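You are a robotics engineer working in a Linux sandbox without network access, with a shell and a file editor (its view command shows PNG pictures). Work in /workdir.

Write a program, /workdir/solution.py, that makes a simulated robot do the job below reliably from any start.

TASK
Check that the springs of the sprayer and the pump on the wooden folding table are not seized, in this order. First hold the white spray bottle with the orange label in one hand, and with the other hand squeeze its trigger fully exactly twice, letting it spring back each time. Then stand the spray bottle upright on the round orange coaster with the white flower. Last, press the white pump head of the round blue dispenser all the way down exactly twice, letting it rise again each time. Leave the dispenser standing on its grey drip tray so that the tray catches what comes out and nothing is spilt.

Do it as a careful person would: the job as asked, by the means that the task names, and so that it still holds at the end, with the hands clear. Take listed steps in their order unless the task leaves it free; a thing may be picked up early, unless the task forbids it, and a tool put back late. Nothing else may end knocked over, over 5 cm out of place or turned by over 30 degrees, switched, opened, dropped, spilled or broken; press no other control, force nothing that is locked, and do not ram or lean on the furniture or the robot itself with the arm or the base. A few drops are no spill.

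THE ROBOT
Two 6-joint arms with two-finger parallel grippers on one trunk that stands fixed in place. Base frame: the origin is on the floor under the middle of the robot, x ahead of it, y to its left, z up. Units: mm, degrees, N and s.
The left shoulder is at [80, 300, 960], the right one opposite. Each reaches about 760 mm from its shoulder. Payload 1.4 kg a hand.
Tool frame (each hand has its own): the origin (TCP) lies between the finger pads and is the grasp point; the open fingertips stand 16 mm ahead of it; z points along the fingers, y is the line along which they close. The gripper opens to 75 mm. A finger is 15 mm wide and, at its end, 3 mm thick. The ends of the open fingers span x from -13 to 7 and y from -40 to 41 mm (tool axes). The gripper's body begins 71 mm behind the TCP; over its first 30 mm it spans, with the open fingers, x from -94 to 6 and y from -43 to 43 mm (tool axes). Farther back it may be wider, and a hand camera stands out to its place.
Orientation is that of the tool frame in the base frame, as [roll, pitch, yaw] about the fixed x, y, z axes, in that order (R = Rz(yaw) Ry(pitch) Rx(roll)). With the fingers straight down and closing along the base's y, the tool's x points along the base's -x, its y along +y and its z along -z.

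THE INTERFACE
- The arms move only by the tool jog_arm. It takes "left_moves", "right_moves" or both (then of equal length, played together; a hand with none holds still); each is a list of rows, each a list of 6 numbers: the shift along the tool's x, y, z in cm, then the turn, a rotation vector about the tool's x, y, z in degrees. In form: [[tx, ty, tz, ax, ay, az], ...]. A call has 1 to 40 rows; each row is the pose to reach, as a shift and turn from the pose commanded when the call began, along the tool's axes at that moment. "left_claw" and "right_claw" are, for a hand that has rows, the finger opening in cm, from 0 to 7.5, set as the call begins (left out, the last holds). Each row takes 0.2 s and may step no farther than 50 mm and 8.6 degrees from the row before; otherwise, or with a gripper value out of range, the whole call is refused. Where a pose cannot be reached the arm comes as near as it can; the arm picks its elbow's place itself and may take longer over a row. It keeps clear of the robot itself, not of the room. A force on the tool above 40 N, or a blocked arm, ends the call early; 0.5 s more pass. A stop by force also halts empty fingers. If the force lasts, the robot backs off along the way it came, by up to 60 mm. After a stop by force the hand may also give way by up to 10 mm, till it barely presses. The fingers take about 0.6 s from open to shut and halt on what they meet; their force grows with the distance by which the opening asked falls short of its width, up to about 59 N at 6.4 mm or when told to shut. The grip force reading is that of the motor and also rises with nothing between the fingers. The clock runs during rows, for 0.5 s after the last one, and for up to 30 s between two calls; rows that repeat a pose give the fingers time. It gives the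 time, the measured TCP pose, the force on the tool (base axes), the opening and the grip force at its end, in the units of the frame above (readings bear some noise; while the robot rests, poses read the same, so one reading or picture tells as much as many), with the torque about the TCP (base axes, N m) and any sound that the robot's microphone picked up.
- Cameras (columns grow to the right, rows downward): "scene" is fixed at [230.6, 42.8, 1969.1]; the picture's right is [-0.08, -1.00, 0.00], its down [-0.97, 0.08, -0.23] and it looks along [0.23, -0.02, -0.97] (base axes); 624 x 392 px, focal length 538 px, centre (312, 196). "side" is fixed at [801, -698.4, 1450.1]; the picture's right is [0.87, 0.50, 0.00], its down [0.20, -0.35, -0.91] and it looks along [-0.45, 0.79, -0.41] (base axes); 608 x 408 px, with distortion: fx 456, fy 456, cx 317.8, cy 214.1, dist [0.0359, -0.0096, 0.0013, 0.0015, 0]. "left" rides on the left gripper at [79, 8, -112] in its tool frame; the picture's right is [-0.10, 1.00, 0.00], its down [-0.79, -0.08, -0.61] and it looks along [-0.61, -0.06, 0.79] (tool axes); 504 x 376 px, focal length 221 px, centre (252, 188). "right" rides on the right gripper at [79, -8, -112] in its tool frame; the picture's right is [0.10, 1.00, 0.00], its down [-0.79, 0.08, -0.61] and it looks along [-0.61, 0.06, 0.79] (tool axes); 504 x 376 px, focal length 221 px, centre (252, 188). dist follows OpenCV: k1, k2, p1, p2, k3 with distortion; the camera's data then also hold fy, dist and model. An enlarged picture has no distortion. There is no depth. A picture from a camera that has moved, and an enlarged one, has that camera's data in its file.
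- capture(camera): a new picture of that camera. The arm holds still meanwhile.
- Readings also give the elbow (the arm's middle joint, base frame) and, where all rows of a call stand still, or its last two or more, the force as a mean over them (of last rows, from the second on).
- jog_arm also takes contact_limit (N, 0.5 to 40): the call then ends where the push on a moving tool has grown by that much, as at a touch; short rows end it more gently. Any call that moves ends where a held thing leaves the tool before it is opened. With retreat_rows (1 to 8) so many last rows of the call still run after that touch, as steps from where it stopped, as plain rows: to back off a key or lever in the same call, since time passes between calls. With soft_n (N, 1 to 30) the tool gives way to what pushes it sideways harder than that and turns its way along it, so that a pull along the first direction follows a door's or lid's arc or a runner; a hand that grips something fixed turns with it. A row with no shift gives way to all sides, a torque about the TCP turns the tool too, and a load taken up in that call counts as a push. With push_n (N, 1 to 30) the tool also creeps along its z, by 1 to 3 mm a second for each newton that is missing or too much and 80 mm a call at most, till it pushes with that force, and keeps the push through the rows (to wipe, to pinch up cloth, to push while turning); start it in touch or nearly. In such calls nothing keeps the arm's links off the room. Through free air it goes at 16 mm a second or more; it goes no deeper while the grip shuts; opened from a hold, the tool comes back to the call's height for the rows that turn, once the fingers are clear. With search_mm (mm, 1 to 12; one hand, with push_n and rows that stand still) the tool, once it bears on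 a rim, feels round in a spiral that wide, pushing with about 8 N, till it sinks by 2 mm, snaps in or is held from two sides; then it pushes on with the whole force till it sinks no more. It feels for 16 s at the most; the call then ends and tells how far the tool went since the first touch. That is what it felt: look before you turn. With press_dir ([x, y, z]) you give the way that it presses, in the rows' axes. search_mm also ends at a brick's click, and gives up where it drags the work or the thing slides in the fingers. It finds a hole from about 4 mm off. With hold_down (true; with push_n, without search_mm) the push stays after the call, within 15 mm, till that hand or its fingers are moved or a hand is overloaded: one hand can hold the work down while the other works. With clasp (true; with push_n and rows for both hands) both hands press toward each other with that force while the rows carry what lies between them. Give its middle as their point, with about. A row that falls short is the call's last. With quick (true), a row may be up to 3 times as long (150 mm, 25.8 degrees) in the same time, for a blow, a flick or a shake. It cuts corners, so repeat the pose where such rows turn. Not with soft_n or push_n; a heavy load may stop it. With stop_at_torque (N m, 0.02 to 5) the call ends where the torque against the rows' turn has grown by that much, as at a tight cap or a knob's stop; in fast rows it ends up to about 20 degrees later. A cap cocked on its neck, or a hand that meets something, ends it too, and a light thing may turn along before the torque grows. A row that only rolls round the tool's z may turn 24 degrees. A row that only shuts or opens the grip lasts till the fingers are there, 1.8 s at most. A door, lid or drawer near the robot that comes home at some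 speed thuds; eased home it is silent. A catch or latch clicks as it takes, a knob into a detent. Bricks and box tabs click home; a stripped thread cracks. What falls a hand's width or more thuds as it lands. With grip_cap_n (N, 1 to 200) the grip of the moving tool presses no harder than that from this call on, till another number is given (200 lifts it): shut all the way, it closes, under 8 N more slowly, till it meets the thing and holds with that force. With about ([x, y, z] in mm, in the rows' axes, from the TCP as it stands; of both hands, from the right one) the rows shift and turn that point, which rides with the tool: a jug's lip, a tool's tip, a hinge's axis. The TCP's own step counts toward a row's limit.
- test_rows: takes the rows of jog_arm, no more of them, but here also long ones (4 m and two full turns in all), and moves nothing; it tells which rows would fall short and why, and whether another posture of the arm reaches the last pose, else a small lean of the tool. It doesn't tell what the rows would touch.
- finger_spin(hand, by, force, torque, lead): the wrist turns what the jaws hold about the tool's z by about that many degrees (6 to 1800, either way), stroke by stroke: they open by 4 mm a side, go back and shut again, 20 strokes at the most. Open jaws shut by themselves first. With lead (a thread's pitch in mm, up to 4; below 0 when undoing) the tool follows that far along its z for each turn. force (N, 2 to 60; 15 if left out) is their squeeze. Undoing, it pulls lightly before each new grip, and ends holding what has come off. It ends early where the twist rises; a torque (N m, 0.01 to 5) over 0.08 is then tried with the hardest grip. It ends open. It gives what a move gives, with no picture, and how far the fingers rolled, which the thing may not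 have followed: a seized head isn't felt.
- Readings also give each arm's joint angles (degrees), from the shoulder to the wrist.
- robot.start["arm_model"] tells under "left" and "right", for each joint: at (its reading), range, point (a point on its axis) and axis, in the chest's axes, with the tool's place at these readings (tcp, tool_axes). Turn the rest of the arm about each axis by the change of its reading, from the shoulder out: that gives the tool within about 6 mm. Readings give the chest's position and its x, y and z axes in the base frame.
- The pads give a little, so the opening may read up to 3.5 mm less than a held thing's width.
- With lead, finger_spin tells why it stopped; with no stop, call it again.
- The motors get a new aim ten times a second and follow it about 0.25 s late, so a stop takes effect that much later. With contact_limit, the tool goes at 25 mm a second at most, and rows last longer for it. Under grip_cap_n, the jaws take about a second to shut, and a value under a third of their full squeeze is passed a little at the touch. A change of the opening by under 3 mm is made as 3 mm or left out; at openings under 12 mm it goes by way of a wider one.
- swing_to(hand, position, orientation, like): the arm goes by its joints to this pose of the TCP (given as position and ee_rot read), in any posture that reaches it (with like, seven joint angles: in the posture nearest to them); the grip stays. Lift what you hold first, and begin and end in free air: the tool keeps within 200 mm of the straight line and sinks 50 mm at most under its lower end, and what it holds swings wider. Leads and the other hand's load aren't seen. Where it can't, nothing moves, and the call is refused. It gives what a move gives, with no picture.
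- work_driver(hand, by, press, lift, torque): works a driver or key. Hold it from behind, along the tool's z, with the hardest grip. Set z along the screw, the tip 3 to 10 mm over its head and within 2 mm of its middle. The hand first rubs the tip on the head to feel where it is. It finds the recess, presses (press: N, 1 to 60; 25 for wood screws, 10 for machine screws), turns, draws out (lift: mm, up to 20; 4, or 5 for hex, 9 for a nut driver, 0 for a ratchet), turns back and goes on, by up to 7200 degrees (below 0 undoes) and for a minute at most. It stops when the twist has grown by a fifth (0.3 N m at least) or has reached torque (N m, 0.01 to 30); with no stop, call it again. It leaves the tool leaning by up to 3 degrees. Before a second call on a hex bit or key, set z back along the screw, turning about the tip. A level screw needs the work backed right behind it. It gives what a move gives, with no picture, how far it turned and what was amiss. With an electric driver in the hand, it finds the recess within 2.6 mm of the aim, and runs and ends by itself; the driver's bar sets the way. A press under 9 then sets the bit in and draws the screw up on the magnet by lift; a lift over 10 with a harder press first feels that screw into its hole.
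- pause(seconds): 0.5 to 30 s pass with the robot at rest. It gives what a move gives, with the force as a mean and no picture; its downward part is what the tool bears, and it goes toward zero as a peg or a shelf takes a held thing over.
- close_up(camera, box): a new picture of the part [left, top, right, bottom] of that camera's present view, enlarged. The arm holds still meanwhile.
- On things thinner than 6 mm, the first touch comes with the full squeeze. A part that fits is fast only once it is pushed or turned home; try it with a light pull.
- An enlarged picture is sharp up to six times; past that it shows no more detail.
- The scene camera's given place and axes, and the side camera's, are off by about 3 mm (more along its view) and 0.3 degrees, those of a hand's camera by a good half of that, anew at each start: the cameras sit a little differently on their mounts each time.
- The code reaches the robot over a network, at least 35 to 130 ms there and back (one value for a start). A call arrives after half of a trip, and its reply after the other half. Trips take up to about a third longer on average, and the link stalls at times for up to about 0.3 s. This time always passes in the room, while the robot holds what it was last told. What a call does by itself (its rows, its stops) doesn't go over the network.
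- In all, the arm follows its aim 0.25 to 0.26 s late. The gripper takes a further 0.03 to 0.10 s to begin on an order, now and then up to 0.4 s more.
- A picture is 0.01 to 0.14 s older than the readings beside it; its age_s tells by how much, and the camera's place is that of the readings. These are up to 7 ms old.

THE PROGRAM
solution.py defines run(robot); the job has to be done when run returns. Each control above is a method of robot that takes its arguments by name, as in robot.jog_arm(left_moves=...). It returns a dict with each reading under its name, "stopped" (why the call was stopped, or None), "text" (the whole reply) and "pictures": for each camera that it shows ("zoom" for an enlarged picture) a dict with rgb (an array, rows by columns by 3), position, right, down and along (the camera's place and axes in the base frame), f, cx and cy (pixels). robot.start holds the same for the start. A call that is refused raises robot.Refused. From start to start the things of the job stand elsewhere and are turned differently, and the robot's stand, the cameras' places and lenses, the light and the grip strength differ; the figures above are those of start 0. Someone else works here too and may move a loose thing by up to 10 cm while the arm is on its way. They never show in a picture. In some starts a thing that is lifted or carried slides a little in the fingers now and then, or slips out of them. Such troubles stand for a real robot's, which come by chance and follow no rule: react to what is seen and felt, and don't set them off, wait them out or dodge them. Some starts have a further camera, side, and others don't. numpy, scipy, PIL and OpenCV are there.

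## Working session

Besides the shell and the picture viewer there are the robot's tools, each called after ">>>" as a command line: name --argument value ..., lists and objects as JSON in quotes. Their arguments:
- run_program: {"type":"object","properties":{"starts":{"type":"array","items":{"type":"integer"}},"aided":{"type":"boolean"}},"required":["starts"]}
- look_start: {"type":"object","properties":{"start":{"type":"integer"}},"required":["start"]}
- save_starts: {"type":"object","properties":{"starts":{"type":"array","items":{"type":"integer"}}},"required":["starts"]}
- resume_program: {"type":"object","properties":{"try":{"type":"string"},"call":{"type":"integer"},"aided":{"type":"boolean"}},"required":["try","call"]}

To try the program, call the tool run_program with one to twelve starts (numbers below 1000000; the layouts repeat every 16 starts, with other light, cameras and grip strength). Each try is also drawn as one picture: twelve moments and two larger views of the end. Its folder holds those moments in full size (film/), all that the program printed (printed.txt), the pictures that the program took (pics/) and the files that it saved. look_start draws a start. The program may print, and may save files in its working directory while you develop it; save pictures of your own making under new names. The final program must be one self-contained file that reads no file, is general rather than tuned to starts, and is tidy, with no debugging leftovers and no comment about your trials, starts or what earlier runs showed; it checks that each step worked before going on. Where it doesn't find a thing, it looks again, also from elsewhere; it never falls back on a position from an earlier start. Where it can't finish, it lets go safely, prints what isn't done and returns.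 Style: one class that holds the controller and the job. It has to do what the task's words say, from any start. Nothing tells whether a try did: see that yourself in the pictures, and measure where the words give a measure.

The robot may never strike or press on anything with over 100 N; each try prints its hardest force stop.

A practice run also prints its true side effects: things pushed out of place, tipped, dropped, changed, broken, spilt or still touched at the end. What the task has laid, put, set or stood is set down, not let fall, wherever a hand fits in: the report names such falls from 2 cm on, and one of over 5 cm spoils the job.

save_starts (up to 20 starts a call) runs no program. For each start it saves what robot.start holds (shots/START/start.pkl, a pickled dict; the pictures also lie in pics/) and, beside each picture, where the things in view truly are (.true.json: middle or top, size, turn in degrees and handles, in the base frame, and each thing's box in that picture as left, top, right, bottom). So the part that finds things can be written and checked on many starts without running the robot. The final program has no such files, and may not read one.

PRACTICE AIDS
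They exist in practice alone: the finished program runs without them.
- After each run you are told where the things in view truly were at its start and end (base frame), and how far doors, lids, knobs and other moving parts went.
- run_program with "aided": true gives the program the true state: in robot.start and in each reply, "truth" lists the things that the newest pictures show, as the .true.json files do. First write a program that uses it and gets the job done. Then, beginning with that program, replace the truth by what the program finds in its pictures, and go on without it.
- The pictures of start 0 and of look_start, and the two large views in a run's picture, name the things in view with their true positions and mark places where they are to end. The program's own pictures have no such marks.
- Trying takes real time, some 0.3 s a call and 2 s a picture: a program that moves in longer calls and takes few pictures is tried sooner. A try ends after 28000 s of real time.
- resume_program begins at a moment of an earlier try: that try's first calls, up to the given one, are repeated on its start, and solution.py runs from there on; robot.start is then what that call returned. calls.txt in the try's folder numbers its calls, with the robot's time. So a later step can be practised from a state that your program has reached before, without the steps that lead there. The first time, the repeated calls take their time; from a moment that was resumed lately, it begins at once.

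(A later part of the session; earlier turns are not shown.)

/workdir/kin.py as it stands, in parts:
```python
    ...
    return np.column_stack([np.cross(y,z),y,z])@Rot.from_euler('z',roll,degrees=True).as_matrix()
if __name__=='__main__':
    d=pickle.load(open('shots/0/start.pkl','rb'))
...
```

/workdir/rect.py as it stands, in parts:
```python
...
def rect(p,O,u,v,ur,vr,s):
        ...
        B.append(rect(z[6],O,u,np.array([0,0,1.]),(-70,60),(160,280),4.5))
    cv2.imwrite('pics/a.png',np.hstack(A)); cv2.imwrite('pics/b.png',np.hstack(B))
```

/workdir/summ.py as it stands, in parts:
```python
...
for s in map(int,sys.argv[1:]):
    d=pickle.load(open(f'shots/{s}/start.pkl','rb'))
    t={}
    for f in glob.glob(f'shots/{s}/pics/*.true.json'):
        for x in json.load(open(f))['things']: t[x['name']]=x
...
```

>>> run_program --starts '[13]'

```text
start 13: the program ran to its end; ended at 29 s after 42 calls; force stops 0; side effects: none; picture: runs/004_start13/film.png
truly, at the start (base frame, mm): stain spray middle [654.0, -33.0, 1015.0], turned 23.0 degrees; stain spray trigger middle [620.0, -47.0, 1105.0], turned to -0.0 degrees (shut 0.0, open 20.0); orange felt coaster with transfer middle [520.0, -262.0, 882.0], turned -52.0 degrees; detergent pump middle [670.0, 149.0, 1076.0], slid to -0.0 (shut 0.0, open 18.0); detergent dispenser middle [670.0, 172.0, 980.0], turned 0.0 degrees; odds and ends tray middle [670.0, 147.0, 895.0], turned 90.0 degrees; stain kit drawer middle [697.0, 360.0, 750.0], slid to 0.0 (shut 0.0, open 336.0); blue washcloth middle [593.0, -602.0, 883.0], its own corners [[486.0, -505.0, 883.0], [494.0, -703.0, 883.0], [693.0, -695.0, 884.0], [685.0, -498.0, 884.0]], 100% lying open; kitchen scale tare button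 middle [764.0, -313.0, 899.0], slid to -0.0 (shut 0.0, open 2.0); stain brush middle [770.0, 312.0, 897.0], turned -80.0 degrees; spare pacs drawer middle [697.0, -520.0, 750.0], slid to 0.0 (shut 0.0, open 336.0); sock drawer middle [697.0, -80.0, 750.0], slid to -0.0 (shut 0.0, open 336.0); sponge middle [770.0, 442.0, 896.0]
truly, at the end (base frame, mm): stain spray middle [654.0, -33.0, 1015.0], turned 23.0 degrees; stain spray trigger middle [620.0, -47.0, 1105.0], turned to -0.0 degrees (shut 0.0, open 20.0); orange felt coaster with transfer middle [520.0, -262.0, 882.0], turned -52.0 degrees; detergent pump middle [670.0, 149.0, 1076.0], slid to -0.0 (shut 0.0, open 18.0); detergent dispenser middle [670.0, 172.0, 980.0], turned 0.0 degrees; odds and ends tray middle [670.0, 147.0, 895.0], turned 90.0 degrees
truly, parts that move: stain spray trigger turns from 0 (shut) to 20 (open) degrees: -0 at the start, -0 to -0 on the way, -0 at the end; detergent pump slides from 0 (shut) to 18 (open) mm: -0 at the start, -0 to -0 on the way, -0 at the end; stain kit drawer slides from 0 (shut) to 336 (open) mm: 0 at the start, 0 to 0 on the way, 0 at the end; kitchen scale tare button slides from 0 (shut) to 2 (open) mm: -0 at the start, -0 to -0 on the way, -0 at the end; spare pacs drawer slides from 0 (shut) to 336 (open) mm: 0 at the start, 0 to 0 on the way, 0 at the end; sock drawer slides from 0 (shut) to 336 (open) mm: -0 at the start, -0 to -0 on the way, -0 at the end
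5.] err [-0.2 -0.3 -7.5] [ 0.   1.  -0.1] F [-2.3, -0.6, -3.5] w 74.9 0.1 
right [ 384. -301.  994.] err [-2.5 -0.2 -5.8] [ 0.  1. -0.] F [-1.0, -0.5, -3.5] w 74.9 0.2 
left [ 350.  300. 1120.] err [-0.7 -0.5  0.5] [ 0.3  0.2 -0. ] F [1.3, -1.0, 4.0] w 74.9 0.1 
right [ 350. -300. 1120.] err [-1.3 -0.7  1.3] [0.2 0.1 0.3] F [-0.5, -2.0, -0.6] w 74.9 0.1 
left [ 370.  100. 1230.] err [-0.3  1.8 -4.9] [0.4 0.9 0.4] F [-1.8, 2.0, -4.4] w 74.9 0.0 
right [ 450.  -50. 1230.] err [ 0.5 -1.5 -3.8] [-0.1  0.9 -0.8] F [-3.5, -3.4, -5.2] w 74.9 0.1 
left [ 350.  300. 1120.] err [ 0.8 -1.7  4.9] [-0.3 -0.6 -0.5] F [0.6, -2.6, 3.1] w 74.9 0.0 
right [ 450.  -50. 1230.] err [-2.   0.2  4.4] [ 0.1 -0.5  0.1] F [1.8, 0.9, 4.0] w 74.9 0.0 
right [ 450.  -50. 1230.] err [-2.1  0.1  4.3] [ 0.1 -0.5  0.2] F [-1.5, -0.2, 0.4] w 0.0 40.8 
right [ 450.  -50. 1230.] err [ 1.7  0.2 -3. ] [0.2 0.6 0.3] F [2.6, 1.0, 1.6] w 0.0 41.3 
right [ 450.  -50. 1232.] err [ 1.8  0.1 -5.2] [0.2 0.7 0.3] F [1.1, -0.6, -1.4] w 0.0 41.0 
right [ 450.  -50. 1234.] err [ 1.4  0.2 -7. ] [0.1 0.8 0.3] F [-0.7, 0.2, -2.3] w 0.0 41.0 
right [ 450.  -50. 1236.] err [ 1.   0.  -4.7] [0.2 0.6 0.2] F [0.0, -0.4, -2.5] w 0.0 40.5 
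right [ 450.  -50. 1238.] err [ 0.7 -0.5 -4.2] [0.3 0.5 0.3] F [-1.0, -1.4, -2.2] w 0.0 41.0 
right [ 450.  -50. 1236.] err [ 0.6 -0.4 -2.1] [0.3 0.5 0.3] F [0.6, 0.3, 0.9] w 0.0 40.7 
right [ 450.  -50. 1234.] err [ 0.9 -0.6 -0.6] [0.2 0.6 0.2] F [2.7, 1.1, 2.4] w 0.0 40.6 
right [ 450.  -50. 1230.] err [ 0.4 -0.3 -1.6] [0.1 0.9 0.2] F [2.8, 1.5, 3.9] w 0.0 40.8 
right [ 450.  -50. 1226.] err [ 0.8 -0.1 -2.7] [0.  1.  0.2] F [2.5, 0.6, 2.6] w 0.0 41.3 
right [ 450.  -48. 1230.] err [ 0.6 -1.2 -6.6] [0.  1.  0.2] F [-1.8, -1.2, -3.3] w 0.0 40.9 
right [ 450.  -46. 1230.] err [-0.7 -1.2 -5. ] [0.1 0.8 0.2] F [-1.1, -1.3, -1.6] w 0.0 40.5 
right [ 450.  -44. 1230.] err [-1.2 -2.1 -4.4] [0.1 0.8 0.3] F [-4.0, -3.1, -4.8] w 0.0 40.9 
right [ 450.  -46. 1230.] err [-0.8 -0.5 -4.3] [0.1 0.7 0.2] F [-0.3, -0.3, -1.6] w 0.0 40.6 
right [ 450.  -50. 1230.] err [-0.3  2.2 -4.3] [0.1 0.7 0.2] F [-0.9, 0.9, -1.5] w 0.0 40.7 
right [ 452.  -50. 1230.] err [-1.   0.  -3.8] [0.2 0.7 0.1] F [-2.6, 0.0, -2.5] w 0.0 40.7 
right [ 454.  -50. 1230.] err [-2.5 -0.1 -2.9] [0.2 0.6 0.1] F [-3.6, -0.9, -2.9] w 0.0 40.8 
right [ 456.  -50. 1230.] err [-2.4  0.3 -2.5] [0.2 0.6 0.1] F [-3.1, -0.7, -1.7] w 0.0 40.8 
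right [ 452.  -50. 1230.] err [ 1.   0.7 -2.3] [0.2 0.6 0.1] F [0.9, 1.1, -0.7] w 0.0 40.9
```

```bash
cd /workdir; cat > mont.py <<'E'
import pickle,sys,cv2,numpy as np
def mont(ims,out,cols=3,w=560):
    h=int(w*.75); rows=(len(ims)+cols-1)//cols; M=np.zeros((rows*h,cols*w,3),np.uint8)
    for i,m in enumerate(ims):
        s=min(w/m.shape[1],h/m.shape[0]); m=cv2.resize(m,None,fx=s,fy=s,interpolation=cv2.INTER_AREA if s<1 else cv2.INTER_CUBIC)[:h,:w]
        M[i//cols*h:i//cols*h+m.shape[0],i%cols*w:i%cols*w+m.shape[1]]=m
    cv2.imwrite(out,M[...,::-1])
if __name__=='__main__':
    L=pickle.load(open(sys.argv[1]+'/log.pkl','rb'))
    idx=eval(sys.argv[2]) if len(sys.argv)>2 else range(len(L))
    ims=[]
    for i in idx:
        m=L[i]['pic']['rgb'].copy(); cv2.putText(m,f"{i} {L[i]['cam']} {L[i]['tag']}",(5,18),0,.6,(255,255,0),2); ims.append(m)
    mont(ims,'pics/a.png',*(map(int,sys.argv[3:])))
E
python3 mont.py runs/004_start13 "range(13)" 4 450
```

```text
(no output)
```

View /workdir/pics/a.png

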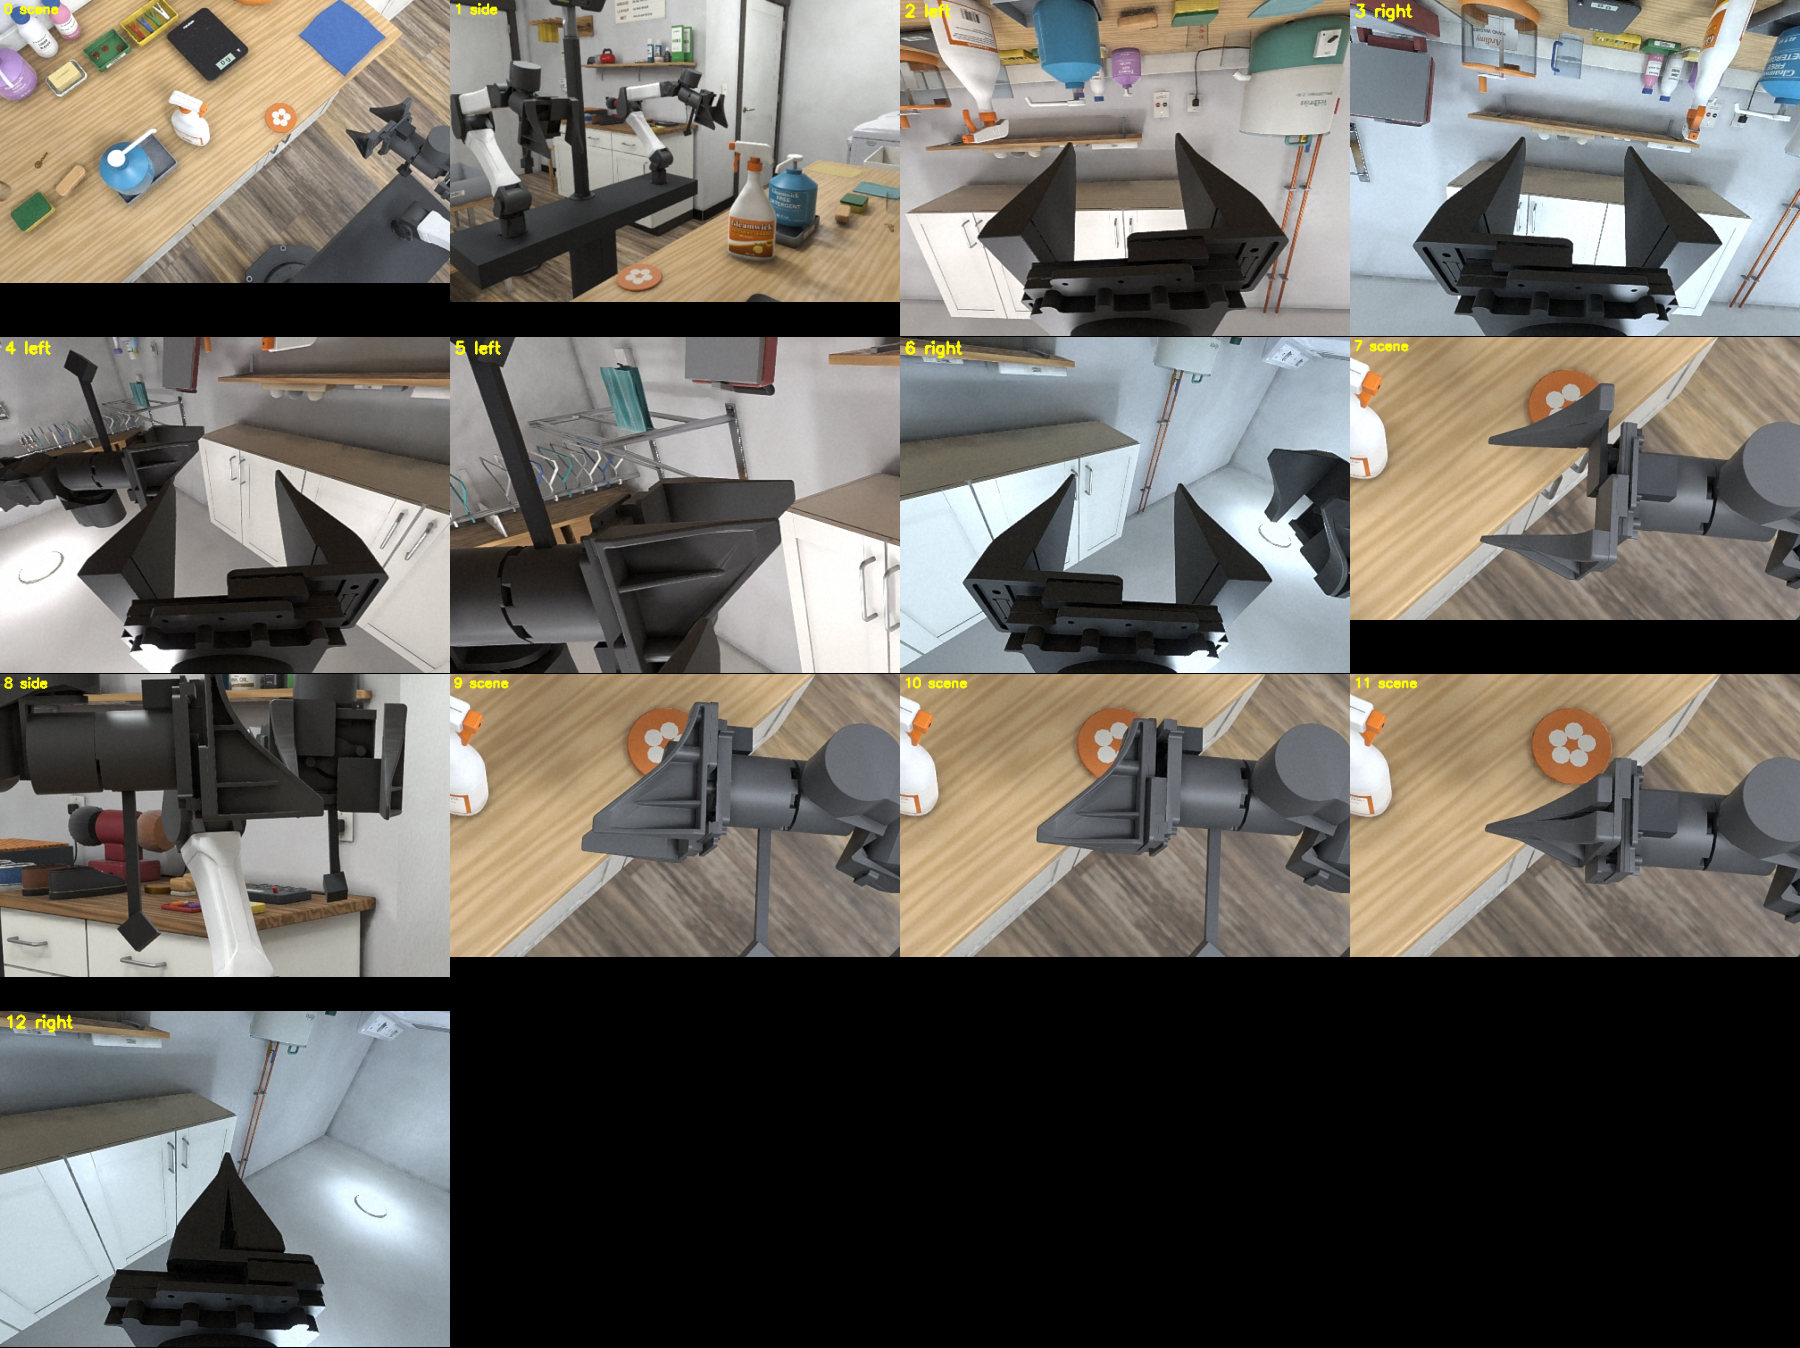

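```bash
cd /workdir; python3 - <<'E'
import pickle,numpy as np,cv2
from rect import rect
L=pickle.load(open('runs/004_start13/log.pkl','rb'))
A=[]
for i,off in ((8,-38),(10,0)):
    p,R=L[i]['right']; A.append(rect(L[i]['pic'],p+off*R[:,1],R[:,2],-R[:,0],(-150,40),(-120,110),3.))
p,R=L[7]['right']; A.append(rect(L[7]['pic'],p,R[:,2],R[:,1],(-150,40),(-120,110),3.))
cv2.imwrite('pics/a.png',np.hstack(A))
E
```

```text
(no output)
```

View /workdir/pics/a.png

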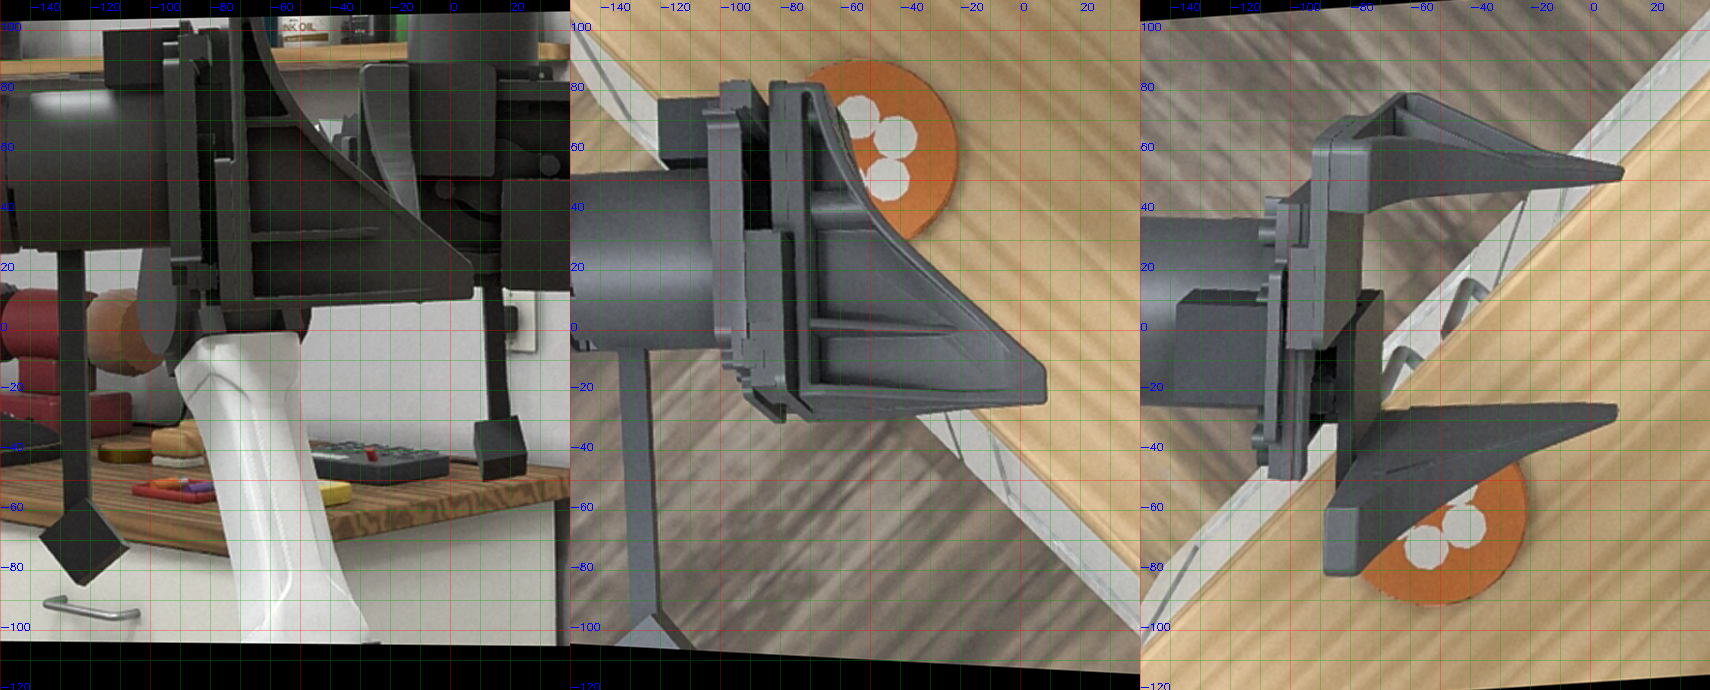

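```bash
cd /workdir; python3 - <<'E'
import pickle,numpy as np,cv2
from rect import rect
Z=np.array([0,0,1.])
T,z=pickle.load(open(f'runs/003_start1/zooms.pkl','rb'))
b=T['stain spray']; y=np.radians(b['yaw']); u=np.array([np.cos(y),np.sin(y),0]); v=np.cross(Z,u); O=np.array(b['centre'][:2]+[880])
print(z[5]['position'],O)
A=[rect(z[5],O,v,Z,(-45,45),(-30,290),2.9),rect(z[6],O-40*u,v,Z,(-40,40),(170,286),8)]
T,z=pickle.load(open(f'runs/003_start14/zooms.pkl','rb'))
O=np.array(T['detergent dispenser']['centre'][:2]+[880]); p=z[7]; w=O-p['position']; w[2]=0; w/=np.linalg.norm(w)
print(p['position'],O)
T,z=pickle.load(open(f'runs/003_start4/zooms.pkl','rb'))
O=np.array(T['detergent dispenser']['centre'][:2]+[880]); p=z[7]; w=O-p['position']; w[2]=0; w/=np.linalg.norm(w)
print(p['position'],O)
A.append(rect(p,O,np.cross(w,Z),Z,(-90,80),(-10,222),4))
cv2.imwrite('pics/a.png',np.hstack([a[:920] for a in A]))
E
```

```text
[ 743.7 -851.8 1437.5] [634. -95. 880.]
[ 967.7  586.  1341.4] [576. 150. 880.]
[ 953.8 -649.6 1305.9] [620. 228. 880.]
```

View /workdir/pics/a.png

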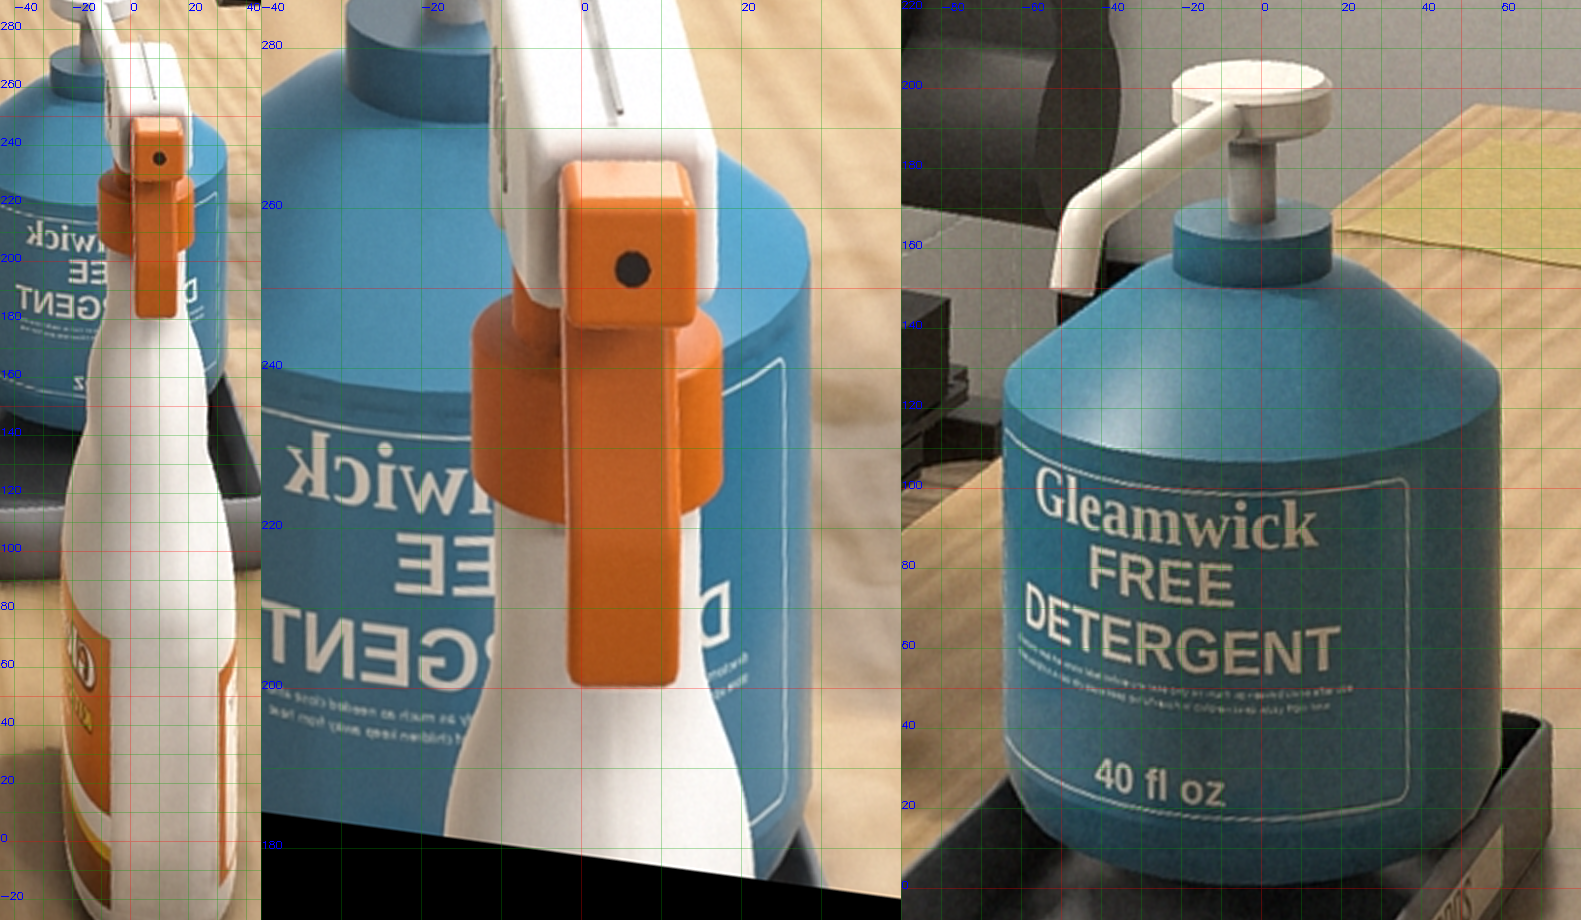

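```bash
cd /workdir; cat > vis.py <<'E'
import numpy as np, cv2
from scipy.spatial import ConvexHull
from scipy.spatial.transform import Rotation as Rot
from scipy.ndimage import map_coordinates
WHITE,ORANGE,BLUE=0,1,2
def rv(R): return Rot.from_matrix(R).as_rotvec(degrees=True)
def vr(v): return Rot.from_rotvec(v,degrees=True).as_matrix()
def lathe(*rings):
    a=np.linspace(0,2*np.pi,32,endpoint=False); out=[]
    for z,rx,*rest in rings:
        ry,e=rest if rest else (rx,2)
        k=(abs(np.cos(a))**e+abs(np.sin(a))**e)**(-1/e)
        out.append(np.c_[rx*k*np.cos(a),ry*k*np.sin(a),np.full(32,z)])
    return np.vstack(out)
def slab(half,*xz): return np.array([[x,y,z] for x,z in xz for y in(-half,half)],float)
def bottle_parts(pull=0.):
    piv=np.array([-33,0,248.]); T=vr([0,-pull,0])
    tr=[(p-piv)@T.T+piv for p in(slab(6.8,(-39.5,247),(-30.5,244),(-38,219),(-46,220)),slab(6.8,(-46,220),(-38,219),(-38.3,200),(-43.8,200)))]
    return [(WHITE,lathe((0,48,25,2.6),(5,52.5,29,2.6),(95,52.5,29,2.6),(108,50.5,28,2.6),(120,45.5,25.5,2.5),(140,34,21,2.3))),
      (WHITE,lathe((140,34,21,2.3),(160,23,18,2.1),(172,16.5,15,2))),(WHITE,lathe((172,16.5,15,2),(181,13.5))),(WHITE,lathe((181,13.5),(205,13.5))),
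      (ORANGE,lathe((205,16.5),(224,16.5),(226,14.5))),(ORANGE,lathe((226,11),(238,11))),
      (WHITE,slab(11.5,(-44,247),(-44,267),(-42,270),(24,267.5),(30,264),(34,255),(17,235.5),(-11,236.5))),
      (WHITE,slab(11.5,(34,255),(39.5,231),(38,226),(34,225),(17,235.5))),
      (ORANGE,slab(7.8,(-58,250),(-58,266),(-44,266),(-44,250)))]+[(ORANGE,p) for p in tr]
def pump_parts(down=0.):
    d=[0,0,down]
    return [(BLUE,lathe((30,56),(38,62),(127,62),(157,21))),(BLUE,lathe((157,20),(170,20))),(WHITE,lathe((170,6),(194-down,6))),
      (WHITE,lathe((194,20),(203,20),(205,18))-d),(WHITE,np.vstack([lathe((z,5.3))[:,[2,0,1]]+[0,0,199] for z in(18,102)])-d)]
class Shape:
    def __init__(s,parts):
        s.parts=parts; s.planes=[np.unique(ConvexHull(v).equations.round(5),axis=0) for c,v in parts]
    def hits(s,eye,X):
        """ray parameter at which the rays eye->X enter each part (inf: miss)"""
        out=[]
        for E in s.planes:
            den=(X-eye)@E[:,:3].T; t=-(E[:,:3]@eye+E[:,3])/np.where(abs(den)<1e-9,1e-9,den)
            a=np.where(den<0,t,0).max(1); b=np.where(den>=0,t,np.inf).min(1)
            out.append(np.where(a<b,a,np.inf))
        return np.array(out)
    def outline(s,pic,p,R,gap=3.):
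        """visible outline points (own frame), outward directions (own frame), colours"""
        eye=R.T@(pic['position']-p); P=[];N=[];K=[]
        for k,(c,v) in enumerate(s.parts):
            uv=project(pic,v@R.T+p)[0]
            h=v[cv2.convexHull(uv.astype('f4'),returnPoints=False)[:,0]]; e=np.roll(h,-1,0)-h
            n=np.cross(e,h-eye); n/=np.linalg.norm(n,axis=1)[:,None]+1e-9
            n*=np.sign(((h-v.mean(0))*n).sum(1))[:,None]
            ray=(h-eye)/np.linalg.norm(h-eye,axis=1)[:,None]
            L=np.r_[0,np.cumsum(np.linalg.norm(np.cross(e,ray),axis=1))]
            g=gap*(1 if c==ORANGE else 2)
            a=np.arange(g/2,L[-1],g); i=np.searchsorted(L,a)-1
            P.append(h[i]+e[i]*((a-L[i])/(L[i+1]-L[i]))[:,None]); N.append(n[i]); K.append(np.full(len(i),k))
        P,N,K=map(np.concatenate,(P,N,K)); col=np.array([c for c,v in s.parts])
        tin,tout=s.hits(eye,P-N),s.hits(eye,P+1.5*N)
        ok=(tin.argmin(0)==K)&(np.isinf(tout.min(0))|((col[tout.argmin(0)]!=col[K])&(tout.min(0)>.99)))
        return P[ok],N[ok],col[K][ok]
def project(pic,X):
    d=X-pic['position']; z=np.maximum(d@pic['along'],1.)
    return np.stack([pic['cx']-.5+pic['f']*(d@pic['right'])/z,pic['cy']-.5+pic['f']*(d@pic['down'])/z],-1),z
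def undist(p):
    if 'dist' not in p: return p
    K=np.array([[p['f'],0,p['cx']-.5],[0,p['fy'],p['cy']-.5],[0,0,1]]); K2=K.copy(); K2[1,1]=p['f']
    q={k:v for k,v in p.items() if k not in('dist','fy')}; q['rgb']=cv2.undistort(p['rgb'],K,np.array(p['dist'],float),None,K2); return q
def draw(pic,shape,p,R,s=2,img=None,col=None):
    m=cv2.resize(pic['rgb'],None,fx=s,fy=s,interpolation=cv2.INTER_CUBIC) if img is None else img
    P,N,C=shape.outline(pic,p,R)
    for u,c in zip((project(pic,P@R.T+p)[0]+.5)*s-.5,C): cv2.circle(m,tuple(int(a*16) for a in u),20,col or [(255,0,255),(0,255,0),(255,255,0)][c],-1,cv2.LINE_AA,4)
    return m
E
cat > t1.py <<'E'
from vis import *; import pickle,json,glob
from mont import mont
B=Shape(bottle_parts())
def truth(s):
    t={}
    for f in glob.glob(f'shots/{s}/pics/*.true.json'):
        for x in json.load(open(f))['things']: t[x['name']]=x
    return t
if __name__=='__main__':
  for s in range(16):
    d=pickle.load(open(f'shots/{s}/start.pkl','rb')); T=truth(s); b=T['stain spray']; O=np.array(b['centre'][:2]+[880.]); R=vr([0,0,b['yaw']])
    for cam in('scene','side'):
        p=undist(d['pictures'][cam]); L=np.log(p['rgb']+4.)
        def patch(X,r):
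            u=project(p,np.array(X,float))[0].round().astype(int); return L[max(0,u[1]-r):u[1]+r+1,max(0,u[0]-r):u[0]+r+1].reshape(-1,3)
        def f(a): 
            if len(a)==0: return ' '*16
            a=np.median(a,0); return '%3d %5.2f %5.2f |'%(np.exp(a[0])-4,a[0]-a[1],a[1]-a[2])
        o=patch(O+[0,0,235],16); o=o[np.argsort(o[:,1]-o[:,0])[:25]]
        c=patch(T['orange felt coaster with transfer']['centre'],14); c=c[np.argsort(c[:,1]-c[:,0])[:80]]
        print('%2d %5s'%(s,cam),'org',f(o),'wh',f(patch(O+[0,0,125],3)),'wood',f(patch(O+[130,60,0],6)),'coast',f(c),'blue',f(patch(np.array(T['detergent dispenser']['centre'])+[0,0,20],6)))
E
python3 t1.py
```

```text
 0 scene org 194  0.69  0.94 | wh 250  0.04  0.03 | wood 198  0.23  0.35 | coast 204  0.55  0.66 | blue  66 -0.53 -0.22 |
 0  side org  55  0.86  1.27 | wh 127  0.02  0.04 | wood 172  0.15  0.24 | coast 144  0.45  0.42 | blue 106 -0.02  0.00 |
 1 scene org 177  0.70  0.86 | wh 236  0.03  0.02 | wood 238  0.03  0.03 | coast 157  0.60  0.67 | blue  79 -0.52 -0.18 |
 1  side org 123  0.74  0.89 | wh 171  0.05  0.04 | wood 193  0.20  0.31 | coast 150  0.54  0.53 | blue  70 -0.53 -0.18 |
 2 scene org 179  0.63  0.81 | wh 221  0.01  0.03 | wood 183  0.22  0.38 | coast 165  0.57  0.69 | blue  64 -0.55 -0.18 |
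 2  side org  94  0.83  1.20 | wh 176  0.06  0.10 | wood 197  0.21  0.38 | coast 198  0.49  0.53 | blue 110  0.21  0.18 |
 3 scene org 221  0.61  0.65 | wh 254  0.01  0.03 | wood 201  0.24  0.39 | coast 179  0.57  0.65 | blue  91 -0.45 -0.15 |
 3  side org  79  0.95  1.67 | wh 186  0.04  0.04 | wood                  coast 109  0.52  0.55 | blue  62 -0.53 -0.18 |
 4 scene org 197  0.63  0.78 | wh 243  0.01  0.04 | wood 201  0.19  0.34 | coast 181  0.56  0.67 | blue  73 -0.53 -0.19 |
 4  side org 110  0.82  1.14 | wh 140  0.12  0.16 | wood 176  0.22  0.38 | coast 177  0.50  0.47 | blue  67 -0.46 -0.14 |
 5 scene org 179  0.60  0.78 | wh 238 -0.02  0.00 | wood 202  0.16  0.30 | coast 224  0.46  0.59 | blue  75 -0.59 -0.22 |
 5  side org 121  0.77  1.06 | wh 171  0.03  0.06 | wood 182  0.16  0.25 | coast 163  0.44  0.48 | blue  66 -0.53 -0.20 |
 6 scene org 191  0.61  0.73 | wh 241  0.02  0.02 | wood 210  0.19  0.31 | coast 210  0.50  0.60 | blue 250  0.03  0.02 |
 6  side org 111  0.75  1.17 | wh 167 -0.03  0.00 | wood                  coast 150  0.38  0.30 | blue  75 -0.56 -0.22 |
 7 scene org 155  0.77  1.21 | wh 207  0.07  0.08 | wood 231  0.23  0.36 | coast 179  0.57  0.58 | blue  97 -0.50 -0.17 |
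 7  side org 118  0.77  1.00 | wh 176  0.06  0.07 | wood 194  0.20  0.32 | coast 135  0.51  0.50 | blue  73 -0.53 -0.16 |
 8 scene org 198  0.64  0.74 | wh 238  0.04  0.05 | wood 248  0.04  0.07 | coast 216  0.55  0.65 | blue  86 -0.48 -0.18 |
 8  side org 121  0.75  0.90 | wh 160  0.05  0.06 | wood                  coast 151  0.44  0.41 | blue  72 -0.50 -0.21 |
 9 scene org 216  0.52  0.59 | wh 254  0.00  0.00 | wood 213  0.16  0.26 | coast 213  0.49  0.57 | blue  99 -0.44 -0.23 |
 9  side org 127  0.68  0.84 | wh 166  0.01  0.01 | wood                  coast 153  0.41  0.21 | blue                 
10 scene org 188  0.68  0.72 | wh 250  0.04  0.01 | wood 234  0.05  0.02 | coast 173  0.54  0.58 | blue  83 -0.51 -0.22 |
10  side org 104  0.67  0.83 | wh 176  0.02  0.03 | wood                  coast 138  0.41  0.26 | blue   0  0.00  0.00 |
11 scene org 129  0.76  1.18 | wh 198 -0.00 -0.02 | wood 172  0.18  0.29 | coast 177  0.42  0.35 | blue  97 -0.44 -0.22 |
11  side org  86  0.73  0.84 | wh 140  0.02  0.01 | wood                  coast 111  0.44  0.37 | blue                 
12 scene org 213  0.62  0.68 | wh 253 -0.00 -0.00 | wood 207  0.18  0.29 | coast 153  0.52  0.52 | blue  72 -0.57 -0.29 |
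12  side org 111  0.70  0.91 | wh 224 -0.03 -0.03 | wood 190  0.17  0.29 | coast 121  0.42  0.35 | blue  78 -0.56 -0.27 |
13 scene org 193  0.59  0.72 | wh 254  0.00  0.00 | wood 216  0.15  0.26 | coast 222  0.49  0.58 | blue  79 -0.50 -0.26 |
13  side org 106  0.80  1.02 | wh 159  0.04  0.07 | wood 187  0.15  0.23 | coast 151  0.44  0.39 | blue  67 -0.51 -0.21 |
14 scene org 226  0.62  0.78 | wh 254  0.01  0.06 | wood 199  0.23  0.40 | coast 208  0.56  0.68 | blue  72 -0.52 -0.16 |
14  side org 115  0.77  1.01 | wh 143  0.06  0.10 | wood                  coast 106  0.53  0.62 | blue  66 -0.51 -0.17 |
15 scene org 201  0.63  0.82 | wh 244 -0.00  0.02 | wood 198  0.18  0.33 | coast 198  0.52  0.64 | blue 111 -0.36 -0.17 |
15  side org  86  0.80  1.01 | wh 134  0.08  0.11 | wood 180  0.16  0.29 | coast 190  0.42  0.39 | blue  68 -0.51 -0.18 |
```

```bash
cd /workdir; cat >> vis.py <<'E'
def ramp(a,lo,hi): return np.clip((a-lo)/(hi-lo),0,1)
def colours(pic):
    if 'maps' not in pic:
        r,g,b=np.moveaxis(cv2.GaussianBlur(pic['rgb'].astype('f4'),(0,0),.6)+4,2,0)
        rg,gb=np.log(r/g),np.log(g/b)
        pic['maps']=np.stack([ramp(np.maximum(abs(rg+gb),2*abs(rg)),.42,.18)*ramp(g,65,115),
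            ramp(rg,.24,.46)*ramp(gb,0,.15)*ramp(r,30,45),ramp(-rg,.12,.4)*ramp(-gb,-.05,.05)*ramp(b,25,40)]).astype('f4')
    return pic['maps']
def lookup(maps,C,uv):
    H,W=maps.shape[1:]; u,v=np.rint(uv[...,0]).astype(int),np.rint(uv[...,1]).astype(int)
    return maps[C,v.clip(0,H-1),u.clip(0,W-1)]
def blurred(pic,s): return np.stack([cv2.GaussianBlur(m,(0,0),s) for m in colours(pic)])
def match(pic,maps,outline,ps,Rs,reach):
    P,N,C=outline
    a,b=(lookup(maps,C,project(pic,(P+s*reach*N)@np.swapaxes(Rs,-1,-2)+ps[:,None])[0]) for s in(-1,1))
    w=np.where(C==ORANGE,1.5,1.)
    return (a-b)@w/w.sum()
def search(pic,shape,marks,places,turns,keep=3):
    maps=blurred(pic,1.); wide=np.stack([cv2.dilate(m,np.ones((7,7))) for m in maps]); H,W=maps.shape[1:]
    M,MC=np.array([m for c,m in marks],float),[c for c,m in marks]; found=[]
    for R in turns:
        uv=project(pic,places[:,None]+M@R.T)[0]
        ok=places[(lookup(wide,MC,uv)>.5).all(1)&((uv>0)&(uv<[W,H])).all((1,2))]
        cell=(ok[:,:2]//150)@[1,100]
        for c in np.unique(cell):
            ps=ok[cell==c]; s=match(pic,maps,shape.outline(pic,ps.mean(0),R,5),ps,R,4)
            found.append((s.max(),ps[s.argmax()],R))
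    return sorted(found,key=lambda f:-f[0])[:keep]
def fit(pic,shape,p,R,B,wide=True):
    """B: 6 x k; columns: one sigma of (turn about p in degrees, shift in mm)"""
    rng=np.random.default_rng(0); k=B.shape[1]; x=np.zeros(k); C=np.eye(k)*1.5
    def pose(x): t=x@B.T; return p+t[...,3:],vr(t[...,:3])@R
    for i in range(9 if wide else 0):
        q,Q=pose(x); out=shape.outline(pic,q,Q,5)
        xs=rng.multivariate_normal(x,C,1200); ps,Rs=pose(xs)
        uv,z=project(pic,out[0][::8]@np.swapaxes(Rs[:100],1,2)+ps[:100,None]); scale=pic['f']/np.median(z)
        s=np.clip(np.median(uv.std(0))/3,1,8)
        score=match(pic,blurred(pic,s),out,ps,Rs,min(8,max(2,s/scale)))
        best=xs[np.argsort(score/max(score.max(),.02)*-60+(xs**2).sum(1)/2)[:50]]
        x,C=best.mean(0),.7*np.cov(best.T)*1.5+.15*C
    maps=colours(pic); H,W=maps.shape[1:]; lum=pic['rgb'].max(2)
    for span in(6,4,3,2,2):
        q,Q=pose(x); P,N,col=shape.outline(pic,q,Q); X=P@Q.T+q
        uv,z=project(pic,X); n=project(pic,X+N@Q.T)[0]-uv; scale=np.linalg.norm(n,axis=1); n/=scale[:,None]+1e-9
        unit=np.maximum(1,scale*.7)
        t=np.arange(-span-2,span+2.1,.5); line=uv[:,None]+(unit[:,None]*t)[...,None]*n[:,None]
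        val=map_coordinates(maps,[np.broadcast_to(col[:,None],line.shape[:2]),line[...,1],line[...,0]],order=1,mode='nearest')
        step=val[:,:-8]+val[:,1:-7]+val[:,2:-6]+val[:,3:-5]-val[:,5:-3]-val[:,6:-2]-val[:,7:-1]-val[:,8:]
        step=step/4; t=t[4:-4]
        j=(step*np.exp(-.5*(t/span)**2)).argmax(1); peak=step[np.arange(len(j)),j]
        near=np.maximum(step-.6*peak[:,None],0)*(abs(t-t[j][:,None])<=2)
        d=(near@t)/(near.sum(1)+1e-9)*unit
        seen=((uv>3)&(uv<[W-4,H-4])).all(1)&(z>20)&(lookup(lum[None],0,line[:,0])>55)
        J=np.stack([((project(pic,P@b.T+a)[0]-uv)*n).sum(1)/.01 for a,b in(pose(x+.01*e) for e in np.eye(k))],1)
        dx=np.zeros(k)
        for _ in range(5):
            r=(d-J@dx)/unit; w=seen*ramp(peak,.2,.6)/(1+(r/(span/3))**2)/(2*unit)**2
            dx=np.linalg.solve(J.T@(w[:,None]*J)+np.eye(k),J.T@(w*d)-x)
        x=x+dx
    good=seen&(peak>.3)&(abs(r)<1.3)
    return (*pose(x),[(int((good&(col==c)).sum()),int((seen&(col==c)).sum())) for c in np.unique(col)],x)
def spread(turn=(0,0,0),shift=(0,0,0),about=None):
    B=np.diag(np.r_[turn,shift].astype(float))
    if about is not None: B[3:,:3]=np.cross(np.radians(B[:3,:3].T),-about).T
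    return B[:,B.any(0)]
E
cat > t2.py <<'E'
from t1 import *; import time
D=Shape(pump_parts()); K=Shape([(ORANGE,lathe((0,48),(5,48)))])
G=np.stack(np.meshgrid(np.arange(340,900,7.),np.arange(-650,500,7.),[880.]),-1).reshape(-1,3)
turns=[vr([0,0,a]) for a in range(0,360,15)]
MB=[(WHITE,(0,0,130)),(WHITE,(0,0,262)),(ORANGE,(-48,0,255))]; MD=[(BLUE,(0,0,100)),(BLUE,(0,0,135)),(WHITE,(0,0,200)),(WHITE,(70,0,199))]
MK=[(WHITE,(0,0,5))]+[(ORANGE,(40*np.cos(a),40*np.sin(a),5)) for a in np.arange(4)*np.pi/2]
if __name__=='__main__':
  ims=[]
  for s in range(16):
    d=pickle.load(open(f'shots/{s}/start.pkl','rb')); T=truth(s); p=d['pictures']['scene']; img=None; txt=''
    for S,M,tn,n in((B,MB,turns,'stain spray'),(D,MD,turns,'detergent dispenser'),(K,MK,turns[:1],'orange felt coaster with transfer')):
        t0=time.time(); f=search(p,S,M,G,tn)
        if not f: txt+=' none |'; continue
        q,Q,g,x=fit(p,S,f[0][1],f[0][2],spread((0,0,8),(6,6,0)),False)
        txt+=' %.2f %s %5.1f %s %.1fs |'%(f[0][0],(q-T[n]['centre'])[:2].round(1),(rv(Q)[2]-T[n]['yaw']+180)%360-180,g,time.time()-t0)
        img=draw(p,S,q,Q,img=img)
    print(s,txt); u=(project(p,np.array([560,-40,980.]))[0]*2).astype(int); ims.append(img[max(0,u[1]-190):u[1]+190,max(0,u[0]-270):u[0]+270])
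  mont(ims[:12],'pics/a.png',4,450)
E
python3 t2.py
```

```text
0  0.61 [-3.3  2.8]  -0.0 [(83, 89), (38, 47)] 0.4s | 0.62 [-4.9 -0.9] -89.9 [(44, 48), (33, 71)] 0.2s | 0.72 [-3.6  1.3]  78.7 [(100, 100)] 0.0s |
1  0.58 [-1.4  2.2]  -0.7 [(83, 86), (50, 55)] 0.4s | 0.44 [-0.9  0.3] -91.2 [(39, 45), (29, 66)] 0.2s | 0.15 [-1.6 -1.5] 167.3 [(62, 94)] 0.0s |
2  0.64 [-0.4 -5.8]  -0.9 [(67, 74), (43, 45)] 0.3s | 0.52 [-3.3 -8.6] -90.5 [(45, 49), (44, 72)] 0.2s | 0.77 [-2.9 -7.2]  -9.4 [(98, 98)] 0.0s |
3  0.50 [-7.2 -1.7]  -0.0 [(59, 80), (34, 39)] 0.3s | 0.45 [-5.7 -0. ] -90.5 [(41, 48), (34, 71)] 0.3s | none |
4  0.57 [-1.8  0.9]   1.1 [(60, 83), (40, 42)] 0.2s | 0.62 [-1.4  4.5] -89.9 [(39, 48), (42, 71)] 0.3s | 0.66 [1.  3.8]  29.8 [(90, 98)] 0.0s |
5  0.63 [-0.7 -1.6]   2.1 [(75, 80), (39, 50)] 0.3s | 0.65 [-2.2 -1. ] -90.3 [(41, 47), (39, 69)] 0.2s | 0.55 [-0.1 -0.5] -175.6 [(74, 98)] 0.0s |
6  0.55 [-2.8  2.3]   0.5 [(70, 75), (33, 45)] 0.3s | 0.52 [-3.3  3. ] -90.1 [(37, 47), (40, 67)] 0.2s | 0.74 [-6.   4.3] -104.9 [(97, 97)] 0.0s |
7  0.50 [-6.7  1.2]   1.3 [(58, 103), (74, 78)] 0.6s | 0.45 [-6.6 -3.7] -92.4 [(29, 40), (38, 68)] 0.2s | 0.57 [-7.9 -0.3] 110.2 [(79, 90)] 0.0s |
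8  0.54 [-3.3 -0.6]  -1.1 [(86, 92), (44, 46)] 0.6s | 0.43 [ 0.3 -6.4] -91.5 [(40, 46), (26, 66)] 0.3s | 0.61 [-3.  -2.2]  30.3 [(94, 100)] 0.0s |
9  0.38 [-0.  -7.2]  -3.5 [(51, 72), (30, 48)] 0.3s | 0.49 [-3.7 -9.6] -89.9 [(36, 46), (45, 67)] 0.2s | 0.44 [ -3.1 -10.5]  66.5 [(61, 100)] 0.0s |
10  0.80 [-2.3  5.8]  -0.4 [(89, 91), (48, 49)] 0.4s | 0.64 [-0.7  3.2] -91.0 [(45, 48), (38, 68)] 0.2s | 0.12 [-1.6  5.1]  22.5 [(66, 86)] 0.0s |
11  0.46 [13.2 -8.9]   3.0 [(82, 110), (50, 59)] 0.9s | 0.59 [14.  -0.5] -90.5 [(41, 46), (36, 64)] 0.2s | 0.36 [15.6 -5.9]  86.0 [(60, 84)] 0.0s |
12  0.61 [ 1.9 -6. ]   1.5 [(73, 92), (42, 47)] 0.4s | 0.52 [-1.  -8.3] -89.3 [(43, 48), (45, 70)] 0.3s | none |
13  0.61 [-4.4  5.4]   2.6 [(65, 77), (25, 47)] 0.4s | 0.61 [-6.3  3.3] -89.1 [(40, 48), (44, 70)] 0.3s | 0.49 [-9.1  8.2]  53.0 [(56, 96)] 0.0s |
14  0.53 [-1.7  0.6]  -0.5 [(50, 70), (37, 41)] 0.4s | 0.56 [-3.8  2.7] -90.6 [(45, 48), (37, 71)] 0.2s | 0.18 [-4.5  2.4] 152.4 [(66, 98)] 0.0s |
15  0.41 [-8.4 -0.7]  -0.3 [(63, 89), (42, 44)] 0.3s | 0.54 [-5.1  0.7] -90.1 [(40, 49), (41, 69)] 0.2s | 0.75 [-8.1  3.6] -44.4 [(98, 98)] 0.0s |
```

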